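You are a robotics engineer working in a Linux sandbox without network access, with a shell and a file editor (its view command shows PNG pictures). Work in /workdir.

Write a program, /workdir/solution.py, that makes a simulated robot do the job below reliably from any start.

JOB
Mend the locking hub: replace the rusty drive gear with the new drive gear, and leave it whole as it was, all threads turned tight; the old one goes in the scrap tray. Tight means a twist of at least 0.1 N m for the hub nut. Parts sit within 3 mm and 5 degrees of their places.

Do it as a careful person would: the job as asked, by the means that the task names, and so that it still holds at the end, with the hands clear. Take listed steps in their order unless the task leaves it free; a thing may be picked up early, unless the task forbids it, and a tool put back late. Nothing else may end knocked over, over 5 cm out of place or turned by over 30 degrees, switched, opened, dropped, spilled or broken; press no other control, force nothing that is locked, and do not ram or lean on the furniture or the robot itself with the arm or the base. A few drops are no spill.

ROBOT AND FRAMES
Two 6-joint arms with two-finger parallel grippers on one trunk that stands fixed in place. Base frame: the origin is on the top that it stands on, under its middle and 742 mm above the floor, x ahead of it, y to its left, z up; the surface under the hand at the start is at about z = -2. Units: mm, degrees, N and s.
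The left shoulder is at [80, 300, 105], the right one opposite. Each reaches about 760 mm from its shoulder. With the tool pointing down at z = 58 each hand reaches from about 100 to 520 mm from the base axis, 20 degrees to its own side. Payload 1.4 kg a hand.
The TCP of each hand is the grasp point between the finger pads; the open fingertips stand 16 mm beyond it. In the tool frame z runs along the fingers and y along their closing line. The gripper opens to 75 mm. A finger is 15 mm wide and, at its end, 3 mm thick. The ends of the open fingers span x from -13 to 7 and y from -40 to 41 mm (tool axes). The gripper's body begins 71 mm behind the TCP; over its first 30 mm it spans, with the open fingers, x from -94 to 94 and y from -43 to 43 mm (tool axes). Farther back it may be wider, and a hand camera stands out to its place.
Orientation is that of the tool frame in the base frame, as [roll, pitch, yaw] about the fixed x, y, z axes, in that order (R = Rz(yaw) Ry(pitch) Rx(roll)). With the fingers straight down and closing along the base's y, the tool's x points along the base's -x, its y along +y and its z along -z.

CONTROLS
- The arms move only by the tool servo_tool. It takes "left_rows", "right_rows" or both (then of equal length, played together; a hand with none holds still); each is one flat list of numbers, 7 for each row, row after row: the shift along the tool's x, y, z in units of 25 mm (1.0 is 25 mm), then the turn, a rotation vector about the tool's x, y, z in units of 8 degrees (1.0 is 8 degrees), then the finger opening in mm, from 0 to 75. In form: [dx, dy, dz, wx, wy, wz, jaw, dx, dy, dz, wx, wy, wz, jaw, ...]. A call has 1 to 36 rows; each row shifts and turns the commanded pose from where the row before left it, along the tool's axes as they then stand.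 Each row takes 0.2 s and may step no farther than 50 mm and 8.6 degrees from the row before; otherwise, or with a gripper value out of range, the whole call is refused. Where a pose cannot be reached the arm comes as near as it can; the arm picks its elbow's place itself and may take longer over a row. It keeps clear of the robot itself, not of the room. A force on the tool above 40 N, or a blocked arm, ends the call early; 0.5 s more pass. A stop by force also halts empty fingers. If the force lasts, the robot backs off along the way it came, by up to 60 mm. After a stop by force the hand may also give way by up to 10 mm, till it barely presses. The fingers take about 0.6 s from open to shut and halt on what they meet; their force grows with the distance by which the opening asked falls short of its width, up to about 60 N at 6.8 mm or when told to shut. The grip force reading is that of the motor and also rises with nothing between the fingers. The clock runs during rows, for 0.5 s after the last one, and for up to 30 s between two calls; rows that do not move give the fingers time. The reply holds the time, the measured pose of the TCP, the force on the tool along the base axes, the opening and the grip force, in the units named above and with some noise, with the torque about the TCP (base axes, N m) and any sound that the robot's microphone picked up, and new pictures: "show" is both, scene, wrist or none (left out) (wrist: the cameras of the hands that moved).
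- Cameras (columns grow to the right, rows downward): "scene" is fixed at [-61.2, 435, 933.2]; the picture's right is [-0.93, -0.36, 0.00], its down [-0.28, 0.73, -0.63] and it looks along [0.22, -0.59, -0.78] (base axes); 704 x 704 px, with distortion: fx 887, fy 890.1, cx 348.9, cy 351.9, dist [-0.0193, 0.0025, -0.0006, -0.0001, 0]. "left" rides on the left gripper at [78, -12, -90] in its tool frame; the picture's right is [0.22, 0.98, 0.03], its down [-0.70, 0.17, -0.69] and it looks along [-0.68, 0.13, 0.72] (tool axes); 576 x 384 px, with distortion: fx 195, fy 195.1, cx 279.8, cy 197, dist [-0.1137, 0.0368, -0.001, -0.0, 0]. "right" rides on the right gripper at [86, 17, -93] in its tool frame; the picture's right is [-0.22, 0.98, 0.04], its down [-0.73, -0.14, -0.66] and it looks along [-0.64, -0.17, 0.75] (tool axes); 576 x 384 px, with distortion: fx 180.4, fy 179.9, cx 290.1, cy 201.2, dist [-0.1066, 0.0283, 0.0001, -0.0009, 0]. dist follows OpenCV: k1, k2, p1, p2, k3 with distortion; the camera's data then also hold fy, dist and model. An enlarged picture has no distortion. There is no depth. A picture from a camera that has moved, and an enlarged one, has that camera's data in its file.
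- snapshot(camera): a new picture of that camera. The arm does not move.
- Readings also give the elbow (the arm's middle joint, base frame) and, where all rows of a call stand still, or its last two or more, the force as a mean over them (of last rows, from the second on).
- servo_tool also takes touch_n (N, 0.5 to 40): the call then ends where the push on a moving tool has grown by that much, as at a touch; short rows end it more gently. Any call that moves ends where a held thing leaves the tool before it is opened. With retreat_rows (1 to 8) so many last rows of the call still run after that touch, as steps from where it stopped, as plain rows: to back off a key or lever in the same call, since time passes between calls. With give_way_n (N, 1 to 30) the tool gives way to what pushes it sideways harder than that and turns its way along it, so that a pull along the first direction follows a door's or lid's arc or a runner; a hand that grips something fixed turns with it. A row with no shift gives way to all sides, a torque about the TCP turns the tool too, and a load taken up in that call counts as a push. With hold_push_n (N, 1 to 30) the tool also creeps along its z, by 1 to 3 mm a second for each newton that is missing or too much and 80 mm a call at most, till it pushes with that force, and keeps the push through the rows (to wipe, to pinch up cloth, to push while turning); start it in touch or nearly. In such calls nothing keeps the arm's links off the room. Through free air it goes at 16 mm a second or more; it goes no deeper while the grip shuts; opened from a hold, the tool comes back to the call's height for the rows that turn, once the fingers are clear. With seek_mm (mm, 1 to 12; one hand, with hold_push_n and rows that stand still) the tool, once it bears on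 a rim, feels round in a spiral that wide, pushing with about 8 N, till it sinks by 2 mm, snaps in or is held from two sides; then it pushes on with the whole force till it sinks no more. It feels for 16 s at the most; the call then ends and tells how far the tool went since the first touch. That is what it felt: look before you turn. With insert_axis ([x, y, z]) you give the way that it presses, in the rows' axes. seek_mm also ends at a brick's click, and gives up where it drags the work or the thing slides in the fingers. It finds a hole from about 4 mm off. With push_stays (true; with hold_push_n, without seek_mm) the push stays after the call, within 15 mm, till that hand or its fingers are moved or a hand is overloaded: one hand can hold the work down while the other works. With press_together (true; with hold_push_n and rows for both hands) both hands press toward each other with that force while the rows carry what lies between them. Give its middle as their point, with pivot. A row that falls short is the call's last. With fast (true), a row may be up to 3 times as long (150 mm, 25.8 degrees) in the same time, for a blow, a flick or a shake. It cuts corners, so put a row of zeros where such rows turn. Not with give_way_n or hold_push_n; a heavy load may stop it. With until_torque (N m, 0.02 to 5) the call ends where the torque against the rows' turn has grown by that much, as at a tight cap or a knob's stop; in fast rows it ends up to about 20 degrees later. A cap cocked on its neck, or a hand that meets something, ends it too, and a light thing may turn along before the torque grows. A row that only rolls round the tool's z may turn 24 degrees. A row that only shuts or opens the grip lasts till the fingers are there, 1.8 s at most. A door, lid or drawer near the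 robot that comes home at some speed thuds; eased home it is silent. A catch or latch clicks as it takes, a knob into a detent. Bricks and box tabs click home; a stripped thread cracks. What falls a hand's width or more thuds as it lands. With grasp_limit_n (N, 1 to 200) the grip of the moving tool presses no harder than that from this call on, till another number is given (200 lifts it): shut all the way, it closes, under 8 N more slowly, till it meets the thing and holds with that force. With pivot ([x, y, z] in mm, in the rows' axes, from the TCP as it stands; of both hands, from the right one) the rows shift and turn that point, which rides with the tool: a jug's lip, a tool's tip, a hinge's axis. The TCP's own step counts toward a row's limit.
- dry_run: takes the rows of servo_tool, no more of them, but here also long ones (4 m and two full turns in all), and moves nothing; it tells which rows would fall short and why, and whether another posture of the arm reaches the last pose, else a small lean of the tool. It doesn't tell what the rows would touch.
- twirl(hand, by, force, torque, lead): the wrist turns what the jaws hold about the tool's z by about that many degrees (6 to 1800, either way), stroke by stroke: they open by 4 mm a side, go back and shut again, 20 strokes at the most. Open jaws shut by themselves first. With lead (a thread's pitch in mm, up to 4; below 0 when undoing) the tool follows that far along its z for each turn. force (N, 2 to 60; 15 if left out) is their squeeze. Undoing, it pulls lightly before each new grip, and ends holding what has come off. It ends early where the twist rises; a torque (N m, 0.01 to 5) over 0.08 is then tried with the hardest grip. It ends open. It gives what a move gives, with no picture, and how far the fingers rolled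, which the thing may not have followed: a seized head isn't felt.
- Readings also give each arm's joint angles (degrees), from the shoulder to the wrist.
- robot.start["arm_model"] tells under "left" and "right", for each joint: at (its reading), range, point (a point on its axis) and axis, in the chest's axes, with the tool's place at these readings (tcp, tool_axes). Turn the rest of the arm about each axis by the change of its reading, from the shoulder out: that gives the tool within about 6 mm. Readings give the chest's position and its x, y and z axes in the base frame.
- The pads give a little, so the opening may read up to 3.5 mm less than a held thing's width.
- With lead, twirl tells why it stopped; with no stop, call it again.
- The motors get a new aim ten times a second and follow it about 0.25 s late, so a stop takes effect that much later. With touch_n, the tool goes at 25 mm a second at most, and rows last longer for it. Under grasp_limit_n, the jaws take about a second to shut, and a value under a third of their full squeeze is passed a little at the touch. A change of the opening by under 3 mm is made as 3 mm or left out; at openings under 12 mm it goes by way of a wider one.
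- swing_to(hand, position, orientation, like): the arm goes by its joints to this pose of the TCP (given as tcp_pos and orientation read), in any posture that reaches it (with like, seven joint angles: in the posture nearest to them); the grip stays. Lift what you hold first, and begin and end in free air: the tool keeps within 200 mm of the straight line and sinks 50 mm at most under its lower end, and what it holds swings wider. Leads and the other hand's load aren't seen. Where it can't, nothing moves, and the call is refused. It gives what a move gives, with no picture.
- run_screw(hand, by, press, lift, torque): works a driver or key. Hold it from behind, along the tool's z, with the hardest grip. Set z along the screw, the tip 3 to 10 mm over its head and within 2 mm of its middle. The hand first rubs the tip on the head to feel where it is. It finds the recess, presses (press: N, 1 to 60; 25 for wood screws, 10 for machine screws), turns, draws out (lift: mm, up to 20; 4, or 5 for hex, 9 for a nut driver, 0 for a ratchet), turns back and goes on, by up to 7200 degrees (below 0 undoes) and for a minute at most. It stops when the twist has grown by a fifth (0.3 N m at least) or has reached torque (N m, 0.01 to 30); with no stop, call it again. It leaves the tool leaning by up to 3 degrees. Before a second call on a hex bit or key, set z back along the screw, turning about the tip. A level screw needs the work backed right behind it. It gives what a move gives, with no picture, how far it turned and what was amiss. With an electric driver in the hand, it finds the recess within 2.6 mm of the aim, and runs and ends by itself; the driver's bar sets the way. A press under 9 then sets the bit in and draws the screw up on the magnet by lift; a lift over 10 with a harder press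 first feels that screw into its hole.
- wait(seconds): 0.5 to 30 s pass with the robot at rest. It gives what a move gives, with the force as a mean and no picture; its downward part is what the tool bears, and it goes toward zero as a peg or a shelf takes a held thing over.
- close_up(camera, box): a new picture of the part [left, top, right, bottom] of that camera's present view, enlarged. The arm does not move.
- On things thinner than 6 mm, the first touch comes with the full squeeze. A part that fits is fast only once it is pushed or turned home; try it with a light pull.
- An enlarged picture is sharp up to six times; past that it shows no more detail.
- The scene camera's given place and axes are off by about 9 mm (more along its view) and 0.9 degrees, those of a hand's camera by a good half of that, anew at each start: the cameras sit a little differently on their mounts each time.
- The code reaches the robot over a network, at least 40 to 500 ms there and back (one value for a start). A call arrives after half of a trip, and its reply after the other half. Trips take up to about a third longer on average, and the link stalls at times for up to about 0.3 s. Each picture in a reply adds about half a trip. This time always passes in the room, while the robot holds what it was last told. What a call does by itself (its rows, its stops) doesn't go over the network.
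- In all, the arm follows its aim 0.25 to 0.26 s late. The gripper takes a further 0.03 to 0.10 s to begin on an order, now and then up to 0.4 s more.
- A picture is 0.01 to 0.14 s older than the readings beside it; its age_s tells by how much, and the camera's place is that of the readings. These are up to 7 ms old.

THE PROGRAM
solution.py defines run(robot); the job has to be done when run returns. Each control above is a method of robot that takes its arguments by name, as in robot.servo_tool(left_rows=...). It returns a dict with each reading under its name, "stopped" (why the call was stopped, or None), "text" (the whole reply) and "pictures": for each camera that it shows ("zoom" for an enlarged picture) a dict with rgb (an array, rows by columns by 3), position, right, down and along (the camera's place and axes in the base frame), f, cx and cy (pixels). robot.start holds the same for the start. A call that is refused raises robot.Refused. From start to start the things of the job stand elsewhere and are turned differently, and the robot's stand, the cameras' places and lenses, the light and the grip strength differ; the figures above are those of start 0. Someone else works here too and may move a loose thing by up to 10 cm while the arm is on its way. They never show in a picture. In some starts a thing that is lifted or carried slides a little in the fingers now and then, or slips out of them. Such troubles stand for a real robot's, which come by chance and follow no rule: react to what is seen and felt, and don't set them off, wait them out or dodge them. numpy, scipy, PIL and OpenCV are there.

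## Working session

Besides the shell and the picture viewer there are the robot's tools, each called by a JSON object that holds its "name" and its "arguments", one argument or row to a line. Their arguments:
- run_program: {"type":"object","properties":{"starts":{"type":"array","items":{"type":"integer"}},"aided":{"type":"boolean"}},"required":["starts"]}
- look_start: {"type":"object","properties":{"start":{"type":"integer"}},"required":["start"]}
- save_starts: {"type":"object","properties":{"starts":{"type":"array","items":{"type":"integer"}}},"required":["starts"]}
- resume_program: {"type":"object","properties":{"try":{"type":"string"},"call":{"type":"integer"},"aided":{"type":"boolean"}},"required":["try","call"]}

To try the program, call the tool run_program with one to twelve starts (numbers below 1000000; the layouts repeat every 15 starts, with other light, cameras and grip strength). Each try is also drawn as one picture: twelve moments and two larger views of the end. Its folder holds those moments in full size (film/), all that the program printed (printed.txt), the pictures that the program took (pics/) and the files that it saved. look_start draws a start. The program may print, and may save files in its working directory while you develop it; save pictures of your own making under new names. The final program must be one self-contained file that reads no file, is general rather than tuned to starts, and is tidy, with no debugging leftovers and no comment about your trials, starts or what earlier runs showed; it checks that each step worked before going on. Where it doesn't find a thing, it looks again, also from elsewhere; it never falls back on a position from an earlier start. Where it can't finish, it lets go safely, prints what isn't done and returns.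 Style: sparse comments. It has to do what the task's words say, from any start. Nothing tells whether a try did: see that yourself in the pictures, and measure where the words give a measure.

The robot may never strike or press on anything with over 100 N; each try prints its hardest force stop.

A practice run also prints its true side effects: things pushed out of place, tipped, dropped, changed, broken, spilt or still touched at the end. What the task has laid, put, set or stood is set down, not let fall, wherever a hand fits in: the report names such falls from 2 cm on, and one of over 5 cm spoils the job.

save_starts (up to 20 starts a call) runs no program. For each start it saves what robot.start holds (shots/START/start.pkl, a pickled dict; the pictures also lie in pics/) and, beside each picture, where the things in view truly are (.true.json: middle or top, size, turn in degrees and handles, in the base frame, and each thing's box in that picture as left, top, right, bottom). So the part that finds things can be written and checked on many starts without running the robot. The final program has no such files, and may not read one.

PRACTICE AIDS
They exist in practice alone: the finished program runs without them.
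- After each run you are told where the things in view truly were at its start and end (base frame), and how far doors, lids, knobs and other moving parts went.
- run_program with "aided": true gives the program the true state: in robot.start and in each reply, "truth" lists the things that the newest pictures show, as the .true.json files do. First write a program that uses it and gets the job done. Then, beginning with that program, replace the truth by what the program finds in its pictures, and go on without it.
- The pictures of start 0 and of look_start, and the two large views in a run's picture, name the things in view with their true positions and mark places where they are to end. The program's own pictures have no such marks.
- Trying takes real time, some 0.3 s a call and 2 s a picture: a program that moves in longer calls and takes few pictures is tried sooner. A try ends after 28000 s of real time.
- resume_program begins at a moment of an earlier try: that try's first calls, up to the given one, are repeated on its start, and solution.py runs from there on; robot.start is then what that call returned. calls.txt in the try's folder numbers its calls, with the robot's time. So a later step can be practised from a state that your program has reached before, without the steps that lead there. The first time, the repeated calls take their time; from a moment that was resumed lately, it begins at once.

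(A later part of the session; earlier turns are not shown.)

```bash
cd /workdir/dev; cat src/c_arm.py src/d_bench.py
```

```text
# ---------------------------------------------------------------- arms

JOINTS = [0, 1, 3, 4, 5, 6]
FLIP = frame(w=(0, 180, 0))
TIP = 15.5


class Stuck(Exception):
    pass


def hand(p, yaw, lean=0.):
    """A tool pose with the fingers down; the camera then looks along yaw. lean swings the fingers that way."""
    return frame(p, (0, 0, yaw)) @ FLIP @ frame(w=(0, -lean, 0))


def heading(T):
    return np.degrees(np.arctan2(-T[..., 0, 1], T[..., 1, 1]))


def between(A, B, pace=25., turn=7.):
    """Even steps from pose A to pose B, without A."""
    d = gap(A, B)
    n = int(np.ceil(max(norm(d[:3]) / pace, norm(d[3:]) / turn, 1e-6)))
    return [A @ step(d * i / n) for i in range(1, n + 1)]


class Camera:
    """The fixed camera; camera is its pose as far as known."""

    def __init__(self, robot, side):
        self.robot, self.side, self.lens = robot, side, View(robot.start["pictures"][side])
        self.mount = self.lens.told

    @property
    def camera(self):
        return self.mount

    def seen(self, picture):
        view = View(picture)
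        view.pose = self.camera
        return view

    def look(self):
        return self.seen(self.robot.snapshot(camera=self.side)["pictures"][self.side])

    def zoom(self, points):
        """An enlarged picture that holds these points, as far as they are in view."""
        box = self.lens.box(apply(inv(self.camera), points))
        return self.seen(self.robot.close_up(camera=self.side, box=box)["pictures"]["zoom"]) if box else self.look()


class Arm(Camera):
    """One arm with its camera, and a model of where the tool truly is for what the motors read."""

    # Expected size of the joints' offsets, of their sag and of the mounting's shift and turn.
    SLACK = np.array([2, 1, 1.2, 2, 2.5, 3.5, .5, .5, .5, 2, 2, 2, .15, .15, .5])
    # How far each joint trails its aim.
    FRICTION = np.array([.22, .38, .43, .3, .25, .35])

    def __init__(self, robot, side):
        super().__init__(robot, side)
        model, chest = robot.start["arm_model"][side], np.array(robot.start["chest position"])
        self.zero, self.limits = np.array(model["at"])[JOINTS], np.array(model["range"])[JOINTS]
        self.points, axes = np.array(model["point"])[JOINTS] + chest, np.array(model["axis"])[JOINTS]
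        self.axes = axes / norm(axes, axis=1, keepdims=True)
        self.twists = np.zeros((6, 4, 4))
        self.twists[:, :3, :3] = np.cross(np.eye(3), self.axes[:, None])
        self.twists[:, :3, 3] = np.cross(self.points, self.axes)
        self.tool = frame(model["tcp"] + chest)
        self.tool[:3, :3] = Rotation.from_matrix(np.array(model["tool_axes"]).T).as_matrix()
        self.base = self.points[0, :2]
        self.errors, self.rest, self.sightings, self.barred = np.zeros(len(self.SLACK)), np.eye(4), [], []
        self.jaw, self.load, self.hold, self.width = 75., None, None, 0.
        self.take(robot.start)
        self.aim = self.meant = self.q
        self.mount = inv(self.read) @ self.lens.told

    def take(self, reply):
        get = lambda name: np.array(reply[f"{self.side}_{name}"], float)
        self.read = frame(get("tcp_pos"))
        self.read[:3, :3] = Rotation.from_euler("xyz", get("orientation"), degrees=True).as_matrix()
        self.q = self.solve(self.read, get("joint angles")[JOINTS])[0]
        self.opening, self.force, self.torque = float(get("opening")), get("contact_force"), get("torque")
        return reply

    def chain(self, q):
        """The tool's pose and a point on and the direction of each joint's axis; q may be a stack."""
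        a = np.radians(q - self.zero)[..., None, None]
        links = np.eye(4) + np.sin(a) * self.twists + (1 - np.cos(a)) * (self.twists @ self.twists)
        for i in range(1, 6):
            links[..., i, :, :] = links[..., i - 1, :, :] @ links[..., i, :, :]
        turned = lambda v: (links[..., :3, :3] @ v[..., None])[..., 0]
        return links[..., 5, :, :] @ self.tool, turned(self.points) + links[..., :3, 3], turned(self.axes)

    def solve(self, goal, q):
        for _ in range(30):
            T, points, axes = self.chain(q)
            turn = np.cross(T[..., :3, :3], goal[..., :3, :3], axis=-2).sum(-1) / 2
            miss = np.concatenate([goal[..., :3, 3] - T[..., :3, 3], 200 * turn], -1)
            if abs(miss).max() < .005:
                break
            J = np.concatenate([np.cross(axes, T[..., None, :3, 3] - points), 200 * axes], -1)
            change = np.degrees(np.linalg.solve(J @ J.swapaxes(-1, -2) + 25 * np.eye(6), J @ miss[..., None])[..., 0])
            q = q + change / np.maximum(1, abs(change).max(-1, keepdims=True) / 25)
        return q, norm(miss, axis=-1) < .1

    def offsets(self, q, errors):
        _, points, axes = self.chain(q)
        arms = (points[..., 5:, :] + points[..., [2, 3, 5], :]) / 2 - points[..., 1:4, :]
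        offsets = errors[:6] + 0 * q
        offsets[..., 1:4] -= errors[6:9] * np.cross(axes[..., 1:4, :], arms)[..., 2] / 200
        return offsets

    def truly(self, q, errors):
        return step(errors[9:15]) @ self.chain(q + self.offsets(q, errors))[0]

    def pose_at(self, q):
        return self.truly(q, self.errors) @ self.rest

    @property
    def pose(self):
        return self.pose_at(self.q)

    @property
    def camera(self):
        return self.pose @ self.mount

    def joints_for(self, goal, spare=1.5):
        """The readings that truly put the tool at goal (may be a stack), and whether they are in range."""
        goal = inv(step(self.errors[9:15])) @ np.asarray(goal) @ inv(self.rest)
        out = bearing(np.moveaxis(goal[..., :2, 3] - self.base, -1, 0))
        q = np.array([0, 10, 100, 70, 90, 0.]) + 0 * out[..., None]
        q[..., 0], q[..., 5] = out * self.axes[0, 2], wrap(heading(goal) - out) * np.sign(self.axes[5, 2])
        bent, solved = self.solve(goal, q)
        q = bent - self.offsets(bent - self.offsets(bent, self.errors), self.errors)
        return q, solved & ((q > self.limits[:, 0] + spare) & (q < self.limits[:, 1] - spare)).all(-1)

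    def above(self, pose, rise):
        """The pose raised by so much, or by as much as the arm can."""
        poses = [raised(pose, dz) for dz in np.linspace(0, rise, 25)]
        return poses[max(0, np.cumprod(self.joints_for(poses, spare=0)[1]).sum() - 1)]

    def follow(self, path, start=None, **options):
        """Runs through joint angles, each aimed ahead by what friction holds back."""
        q = self.q if start is None else start
        lead, aim, rows = self.aim - q, self.chain(self.aim)[0], []
        for onward in path:
            way, q = onward - q, onward
            ease = np.where((way * lead > 0) & (abs(lead) > self.FRICTION), 2, .6)
            lead = lead + (np.sign(way) * self.FRICTION - lead) * np.minimum(1, abs(way) / ease)
            for ahead in between(aim, self.chain(q + lead)[0], 48, 25 if options.get("fast") else 8.4):
                rows.append(gap(aim, ahead))
                aim = ahead
        far, self.meant, self.aim = abs(q - self.q) > 2, q, q + lead
        stopped = self.play(rows + [np.zeros(6)], **options)
        if norm(self.force) < 3.5 and norm(self.torque) < .15:
            log("   #miss", (self.q - self.meant) * far, np.round(lead / self.FRICTION, 1) * far)
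            lead = self.aim - self.q + .3 * far * (self.q - self.meant)
            self.aim = self.q + np.clip(lead, -self.FRICTION - 1.5, self.FRICTION + 1.5)
        return stopped

    def play(self, rows, **options):
        """Tells whether the rows ended early for a harmless reason."""
        for i in range(0, len(rows), 36):
            flat = [float(x) for row in rows[i:i + 36] for x in (*row[:3] / 25, *row[3:] / 8, self.jaw)]
            reply = self.take(self.robot.servo_tool(**{f"{self.side}_rows": flat}, **options))
            barred = "the robot's body" in reply["text"]
            self.barred += [self.meant] * barred
            if reply["stopped"] or "out of reach" in reply["text"]:
                self.aim = self.meant = self.q
            slipped = "left the tool" in reply["text"]
            if self.load:
                thing, self.load.pose = self.load, self.pose @ self.hold
                if slipped or self.opening < self.width - 7:
                    self.load, thing.lost = None, True
                    raise Stuck(f"the {thing.name} slipped out of the fingers")
            if barred:
                raise Stuck("the arm would meet the robot's body")
            if reply["stopped"] and not slipped and "torque" not in reply["stopped"]:
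                raise Stuck(reply["stopped"])
            if self.aim is self.q:
                return bool(reply["stopped"])
        return False

    def move(self, *goals, pace=25., turn=7., start=None, **options):
        """Leads the tool along straight lines through true poses."""
        poses = [self.pose_at(self.q if start is None else start)]
        for goal in goals:
            poses += between(poses[-1], goal, pace, turn)
        path, fine = self.joints_for(poses[1:], spare=-1)
        if not fine.all():
            raise Stuck("a place is out of the arm's reach")
        return self.follow(path, start, **options)

    def press(self, *goals, pace=2.5, **options):
        """Moves the aim on from where it was; the soft joints give about 1 N for each mm held back."""
        return self.move(*goals, pace=pace, start=self.meant, **options)

    def settle(self, goal, within=.5, tries=3):
        for _ in range(tries):
            miss = gap(self.pose, goal)
            if norm(miss[:3]) > within or norm(miss[3:]) > .5 + within / 2:
                self.move(goal, pace=10)

    def relax(self):
        poses = [self.chain(self.aim)[0]]
        poses += between(poses[0], self.read, 5)
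        self.aim = self.meant = self.q.copy()
        self.play([gap(*pair) for pair in zip(poses, poses[1:])])

    def grip(self, jaw, force=200):
        self.jaw = float(np.clip(jaw, 0, 75))
        self.play([np.zeros(6)], grasp_limit_n=force)

    def let_go(self, by=12):
        self.load = None
        self.grip(self.opening + by)

    def seen(self, picture):
        view = super().seen(picture)
        for hull in finger_hulls(self.opening):
            view.cover(apply(inv(self.mount), hull))
        return view

    def finger_shot(self):
        half = self.opening / 2
        corners = [[x, side * y, z] for x, y, z in ((14, half, 25), (7, half + 18, -45)) for side in (1, -1)]
        view = self.zoom(apply(self.pose, corners))
        view.pose, view.open[:] = inv(self.read) @ view.told, 1
        return view, lambda eye: finger_edges(eye, 2 * half)

    def elbow_room(self, q):
        """How far a stack of postures is from folding onto the arm's own foot, or from any that was refused."""
        wrist = self.chain(q)[0] @ (-30, 0, -100, 1)
        refused = [3 * (abs(q - barred).max(1) - 8) for barred in self.barred]
        return np.min([norm(wrist[:, :2] - self.base, axis=1) - 134, *refused], 0)

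    def balls(self, q, jaw=None):
        """Balls (x, y, z, r) that cover the hand and the forearm at a stack of joint angles."""
        balls = np.vstack([hand_balls(self.opening if jaw is None else jaw), [*self.mount[:3, 3], 26]])
        points = self.chain(q)[1]
        along = np.linspace(0, 1, 6)[:, None]
        links = np.concatenate([points[:, 2:3] + along * (points[:, 3:4] - points[:, 2:3]), points[:, 4:5]], 1)
        return np.concatenate([carried(self.pose_at(q), balls), np.insert(links, 3, 38, axis=2)], 1)


# ---------------------------------------------------------------- the bench

CELL = 4.
CELLS = np.stack(np.meshgrid(np.arange(-400, 701, CELL), np.arange(-852, 853, CELL), indexing="ij"), -1)
# The robot's own mast and shoulders, with the room that it keeps round them, as solids with their yaw added.
ROBOT = np.array([(0, 0, 0, 0, 64, 60, 0), (0, 0, 0, 0, 52, 120, 0),
                  (-15, 0, 0, 0, 34, 330, 0), (-50, 0, 20, 20, 25, 2000, 0)]
                 + [(60, y, 0, *size, 0) for y in (-300, 300) for size in ((0, 52, 150), (90, 45, 60))], float)


def cell_of(points):
    at = np.clip(np.round((points[..., :2] - CELLS[0, 0]) / CELL).astype(int), 0, np.array(CELLS.shape[:2]) - 1)
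    return at[..., 0], at[..., 1]


def beside(points, solids):
    """The level distance of each point from each solid."""
    solids = solids.astype(np.float32)
    d = points[..., None, :2].astype(np.float32) - solids[:, :2]
    c, s = polar(1, solids[:, 6])
    u = abs(d[..., 0] * c + d[..., 1] * s) - solids[:, 2]
    v = abs(d[..., 1] * c - d[..., 0] * s) - solids[:, 3]
    return np.hypot(np.maximum(u, 0), np.maximum(v, 0)) + np.minimum(np.maximum(u, v), 0) - solids[:, 4]


def thread(postures):
    """Small, even steps through a list of postures."""
    legs = [np.linspace(a, b, int(abs((b - a) / [5, 5, 5, 5, 5, 7]).max()) + 2)[1:]
            for a, b in zip(postures, postures[1:])]
    return np.vstack([postures[0], *legs])


def apart(side, above):
    """The distance from the nearest of some upright prisms, given the level and the upward one from each."""
    return (np.hypot(np.maximum(side, 0), np.maximum(above, 0)) + np.minimum(np.maximum(side, above), 0)).min(-1)


class Bench:
    """What stands on the table, and ways for the hands round it."""

    # Postures to pass through: distance from the shoulder, height and lean.
    PERCHES = [(200, 205, 13), (290, 200, 14), (200, 250, 26), (360, 200, 24), (420, 200, 34), (300, 270, 32)]
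    # Anything unknown is taken to rise steeply from its near side, in terraces at these depths.
    TERRACES = np.arange(0, 140, 8)
    BLOCKED = 5000

    def __init__(self, arms):
        self.arms, self.things, self.level = arms, [], 0.
        self.bare = (abs(CELLS[..., 0] - 160) < 160) & (abs(CELLS[..., 1]) < 520)
        self.room = np.full(self.bare.shape + self.TERRACES.shape, 100, np.float16)

    def cells(self, height=0.):
        return np.insert(CELLS, 2, self.level + height, axis=2)

    def votes(self, view):
        """Above zero where this view shows bare table, below zero where it shows something else."""
        cells = self.cells()
        uv = view.pixels(cells)
        bare = view.sample(uv, view.bare(cells[self.bare]))
        return view.shows(uv) * (bare - .3) / norm(cells - view.pose[:3, 3], axis=2) ** 3

    def chart(self, bare):
        self.bare = bare
        solids = self.solids()
        known = (bare | [beside(row, solids).min(-1) < 14 for row in CELLS]).astype(np.uint8)
        known = cv2.morphologyEx(known, cv2.MORPH_CLOSE, np.ones((3, 3)))
        behind, depth = known == 0, 0
        for back in np.arange(0, self.TERRACES[-1] + CELL, CELL):
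            behind &= known[cell_of(CELLS - back * unit(CELLS))] == 0
            depth += CELL * behind
        within = lambda mask: CELL * cv2.distanceTransform(mask.astype(np.uint8), cv2.DIST_L2, 5).clip(0, 200)
        self.room = np.stack([(within(depth <= d) - within(depth > d)).astype(np.float16) for d in self.TERRACES], -1)

    def tray_in(self, views):
        """The largest red oblong that these views show on the table, or None."""
        tray = np.zeros(self.bare.shape, np.uint8)
        for view in views:
            red = (tones(view.img)[..., RED] > .27) * view.open
            floor_and_rim = (view.pixels(self.cells(z)) for z in (5, 28))
            tray |= np.minimum(*(view.sample(uv, red) * view.shows(uv) for uv in floor_and_rim))
        tray = cv2.morphologyEx(tray * (sum(map(self.votes, views)) < 0), cv2.MORPH_OPEN, np.ones((3, 3)))
        patches = cv2.findContours(tray, cv2.RETR_EXTERNAL, cv2.CHAIN_APPROX_SIMPLE)[0]
        for patch in sorted(patches, key=cv2.contourArea, reverse=True):
            hull = (CELL * cv2.convexHull(patch)[:, 0, ::-1] + CELLS[0, 0]).astype(np.float32)
            middle, (a, b), yaw = cv2.minAreaRect(hull)
            if min(a, b) > 90 and max(a, b) < 240 and cv2.contourArea(hull) > .8 * a * b:
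                tray = Thing(tray_kind(a / 2, b / 2), frame([*middle, self.level], (0, 0, yaw)))
                if self.bare[abs(beside(CELLS, tray.solids()[:1])[..., 0] - 25) < 10].mean() > .3:
                    return tray
        return None

    def room_at(self, points):
        """How far these points lie from anything unknown; below zero within it."""
        return self.room[..., 0][cell_of(points)].astype(float)

    def solids(self, skip=()):
        skip = [*skip] + [arm.load for arm in self.arms]
        return np.vstack([ROBOT] + [thing.solids() for thing in self.things if thing not in skip and not thing.lost])

    def leeway(self, balls):
        """Each ball's gap to anything unknown, which is shunned but not barred, as it may well be flat."""
        above = balls[..., 2:3] - self.level - 32 - 1.9 * self.TERRACES
        return apart(self.room[cell_of(balls)], above) - balls[..., 3]

    def clearance(self, arm, q, jaw=None, skip=(), under_way=False):
        """The least gap round the hand at each of a stack of joint angles."""
        balls = arm.balls(q, jaw)
        if under_way and arm.load:
            hull = apply(arm.hold, arm.load.hull(-1))
            balls = np.concatenate([balls, carried(arm.pose_at(q), np.insert(hull, 3, 2, axis=1))], 1)
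        solids = self.solids(skip)
        gaps = apart(beside(balls, solids), balls[..., 2:3] - solids[:, 5])
        if under_way:
            other = self.other(arm)
            far = other.balls(other.q[None])[0]
            far = np.vstack([far[far[:, 3] > 5], [*other.pose[:3, 3], 55]])
            to_other = (norm(balls[..., None, :3] - far[:, :3], axis=-1) - far[:, 3] - 20).min(-1)
            gaps = np.min([gaps, to_other, balls[..., 2] - self.level], 0)
        return np.min([(gaps - balls[..., 3]).min(-1), self.leeway(balls).min(-1).clip(3.5), arm.elbow_room(q)], 0)

    def other(self, arm):
        return self.arms[arm is self.arms[0]]

    def ease(self, arm, tools, jaw, rise, skip=(), wary=False):
        """How well the hand fits at each of these poses and on its way down to them; -inf where it doesn't."""
        (low, fine), (high, also) = (arm.joints_for(raised(tools, dz), spare) for dz, spare in ((0, 3), (rise, .5)))
        worth, fine = np.full(len(tools), -np.inf), fine & also
        if fine.any():
            gaps = np.minimum(*(self.clearance(arm, q[fine], jaw, skip) for q in (low, high)))
            stretch = np.maximum(abs(norm(tools[fine, :2, 3] - arm.base, axis=1) - 250), 50)
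            balls = arm.balls(low[fine], jaw)
            depths = np.maximum(-self.leeway(balls), 0)
            into, over = depths.max(-1), np.maximum(balls[..., 3] - self.room_at(balls), 0).max(-1)
            cost = .05 * abs(low[fine, 5]) + .12 * stretch + 5 * into + 7 * depths.sum(-1) + .15 * over
            worth[fine] = np.where((gaps > .8) & (into * wary < 3), 10 * np.clip(gaps, 0, 30) ** .5 - cost, -np.inf)
        return worth

    def perch(self, arm, out, roll, index=0):
        r, z, lean = self.PERCHES[index]
        return np.r_[arm.joints_for(hand([*arm.base + polar(r, out), z], out, lean))[0][:5], roll]

    def vantages(self, arm, point):
        """Three postures from which the hand's camera sees this point from different sides."""
        out = bearing(point[:2] - arm.base)
        perches = [self.perch(arm, out + swing, 0, i)[:5] for i in range(4) for swing in range(-45, 46, 15)]
        q = np.array([np.r_[perch, roll] for perch in perches for roll in range(-105, 106, 15)])
        P = inv(arm.pose_at(q) @ arm.mount) @ np.r_[point, 1]
        fine = (abs(arm.lens.project(P) / arm.lens.size - (.5, .32)) < (.2, .16)).all(1) & (abs(q[:, 0]) < 140)
        if fine.any():
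            fine[fine] = self.clearance(arm, q[fine], 75, under_way=True) > 15
        q, far = q[fine], P[fine, 2]
        return q[[np.argmin(far + way * q[:, 5] + abs(q[:, 5])) for way in (0, 3, -3)]] if len(q) else []

    def hazard(self, arm, path):
        """The cost of passing close to things and of carrying a load high; BLOCKED and more for a collision."""
        fine = np.repeat(path, 2, 0)
        fine = (fine[1:] + fine[:-1]) / 2
        gaps = self.clearance(arm, fine, max(arm.jaw, arm.opening), under_way=True)
        points = arm.pose_at(fine)[:, :3, 3]
        gone = np.r_[0, np.cumsum(norm(np.diff(points, axis=0), axis=1))]
        need = np.minimum(22, np.minimum(gaps[0] + .12 * gone, gaps[-1] + .12 * (gone[-1] - gone)) - 2)
        short, leeway = np.maximum(need - gaps, 0), self.leeway(arm.balls(path)).min(-1)
        climb = points[:, 2].max() - max(165, *points[[0, -1], 2]) if arm.load else 0
        return (10 * short.max() + 10 * short.mean() + 5 * max(0, min(0, *leeway[[0, -1]]) - leeway.min())
                + .5 * max(0, climb) + self.BLOCKED * (gaps.min() < min(.5, gaps[0] - 1)))

    def route(self, arm, goal):
        """A path of joint angles to goal: the best of some plain ways, bent at random while that clears it."""
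        perches = [self.perch(arm, 0, 0, i)[1:5] for i in range(len(self.PERCHES))]
        over = lambda q: [[]] + [[np.r_[q[0], perch, q[5]]] for perch in perches]
        ahead = [np.r_[q[0] / 2, perches[0], q[5]] for q in (arm.q, goal)]
        line = arm.pose_at(np.linspace(arm.q, goal, 7))
        top = line[:, 2, 3].max()
        hops, fine = arm.joints_for([raised(pose, top + dz - pose[2, 3]) for pose in line for dz in (12, 25)])
        ways = [[q] for q in hops[fine]] + [a + b + c for b in ([], ahead) for a in over(arm.q) for c in over(goal)]
        cost, chosen = np.inf, None
        for path in sorted((thread([arm.q, *vias, goal]) for vias in ways), key=len):
            if len(path) < cost and (other := len(path) + self.hazard(arm, path)) < cost:
                cost, chosen = other, path
        vias = chosen[np.linspace(0, len(chosen) - 1, 12).round().astype(int)][1:-1]
        for _ in range(400):
            if cost < len(chosen) + 40:
                break
            bend = np.exp(-((np.arange(10) - RNG.uniform(0, 9)) / RNG.uniform(1, 3)) ** 2)
            bent = np.clip(vias + np.outer(bend, RNG.normal(0, (4, 5, 5, 7, 7, 15))), *(arm.limits + (1, -1)).T)
            path = thread([arm.q, *bent, goal])
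            if (other := len(path) + self.hazard(arm, path)) < cost:
                cost, chosen, vias = other, path, bent
        if cost > self.BLOCKED:
            raise Stuck("there is no clear way for the hand")
        return chosen[1:]

    def lead(self, arm, q):
        if arm.jaw < arm.opening - 5 and not arm.load:
            arm.grip(arm.jaw)
        arm.follow(self.route(arm, np.clip(q, arm.limits[:, 0] + .5, arm.limits[:, 1] - .5)))

    def go(self, arm, q):
        self.withdraw(self.other(arm))
        self.lead(arm, q)

    def travel(self, arm, goal):
        q, fine = arm.joints_for(goal, spare=-1)
        if not fine:
            raise Stuck("a place is out of the arm's reach")
        self.go(arm, q)

    def withdraw(self, arm):
        home = self.perch(arm, 25 * np.sign(arm.base[1]), 0)
        if abs(arm.q - home).max() > 8:
            self.lead(arm, home)

    def stand_clear(self):
        for arm in self.arms:
            self.withdraw(arm)
```

View /workdir/runs/049_start4005/film.png

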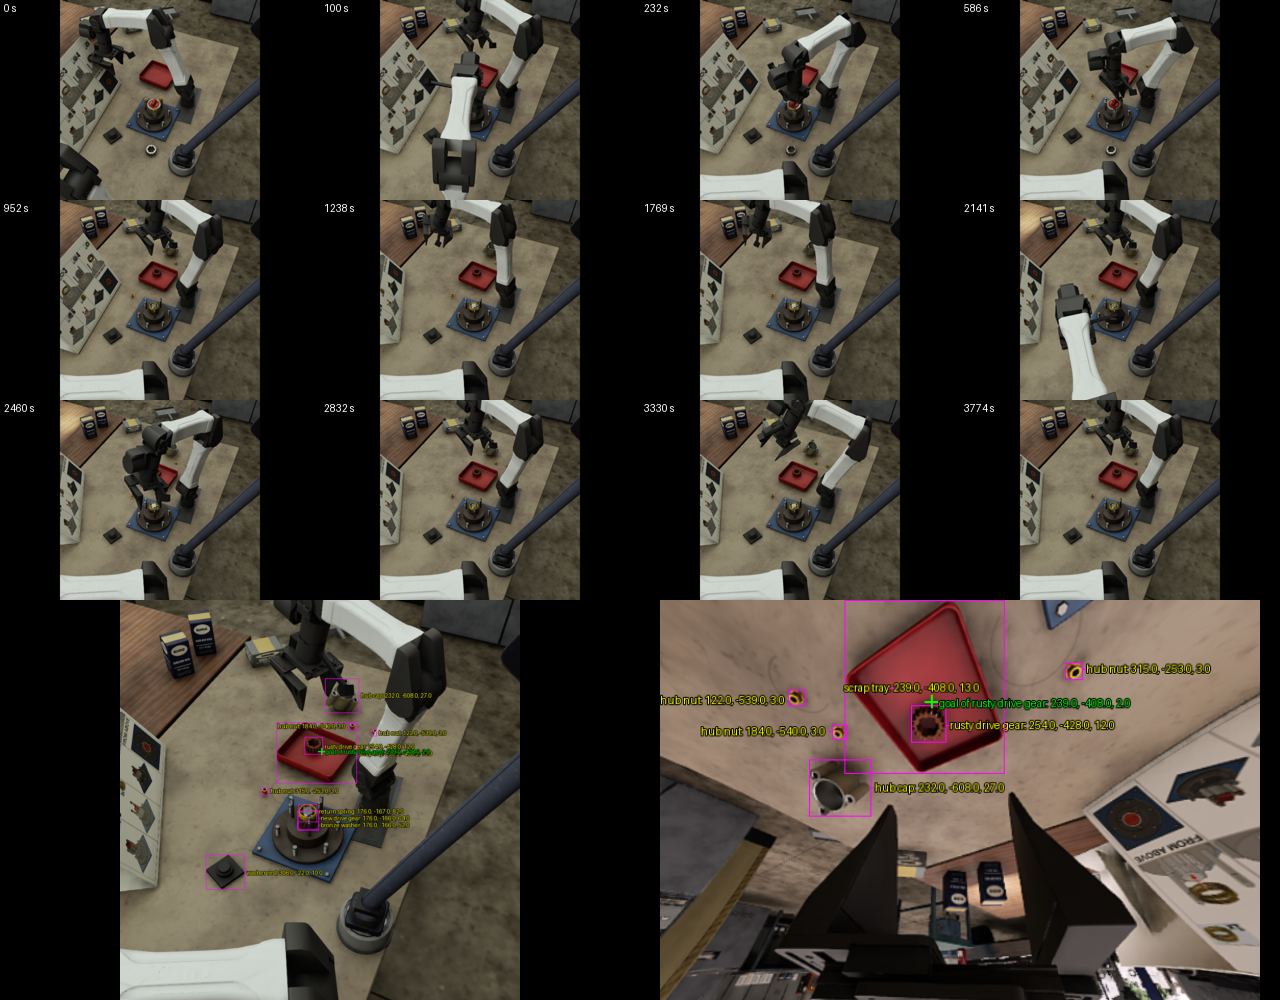

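View /workdir/runs/049_start4007/film.png

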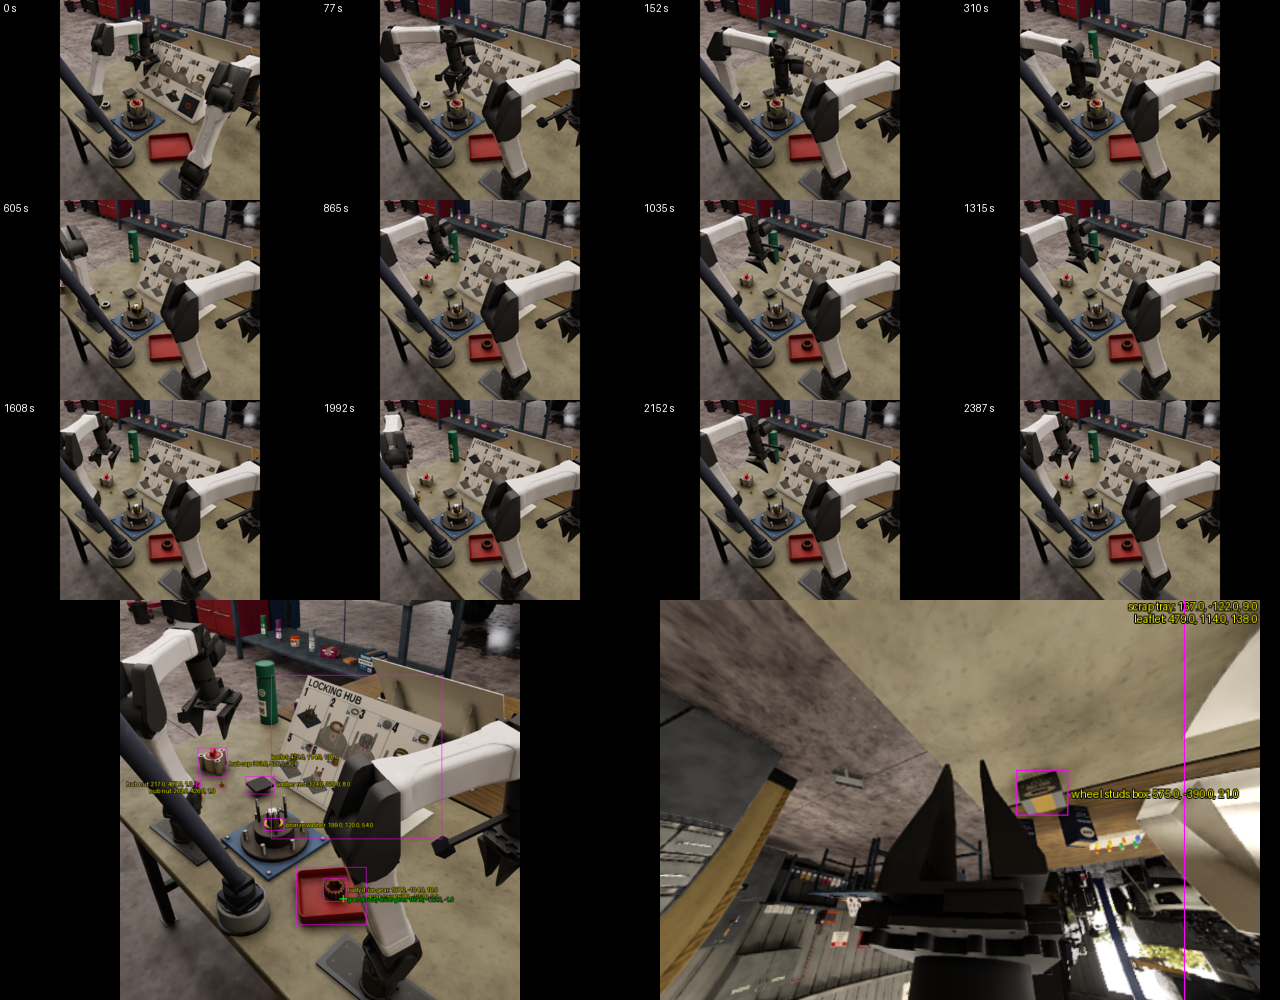

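```bash
cd /workdir/runs; head -5 049_start4005/calls.txt | cut -c1-250; grep -n -i -E "left the tool|stopped|force|thud" 049_start4005/calls.txt | cut -c1-250 | head -20; echo; grep -n -i -E "left the tool|stopped|force|thud" 049_start4007/calls.txt | cut -c1-250 | head; ls 049_start4005/pics | wc -l; ls 049_start4007/pics | wc -l; ls 049_start4005/pics | head
```

```text
1 2.0 s servo_tool
2 3.9 s servo_tool
3 5.9 s servo_tool
4 11.9 s servo_tool
5 11.9 s snapshot

1018
1054
000_left.json
000_left.png
000_right.json
000_right.png
000_scene.json
000_scene.png
007_left.json
007_left.png
009_left.json
009_left.png
```

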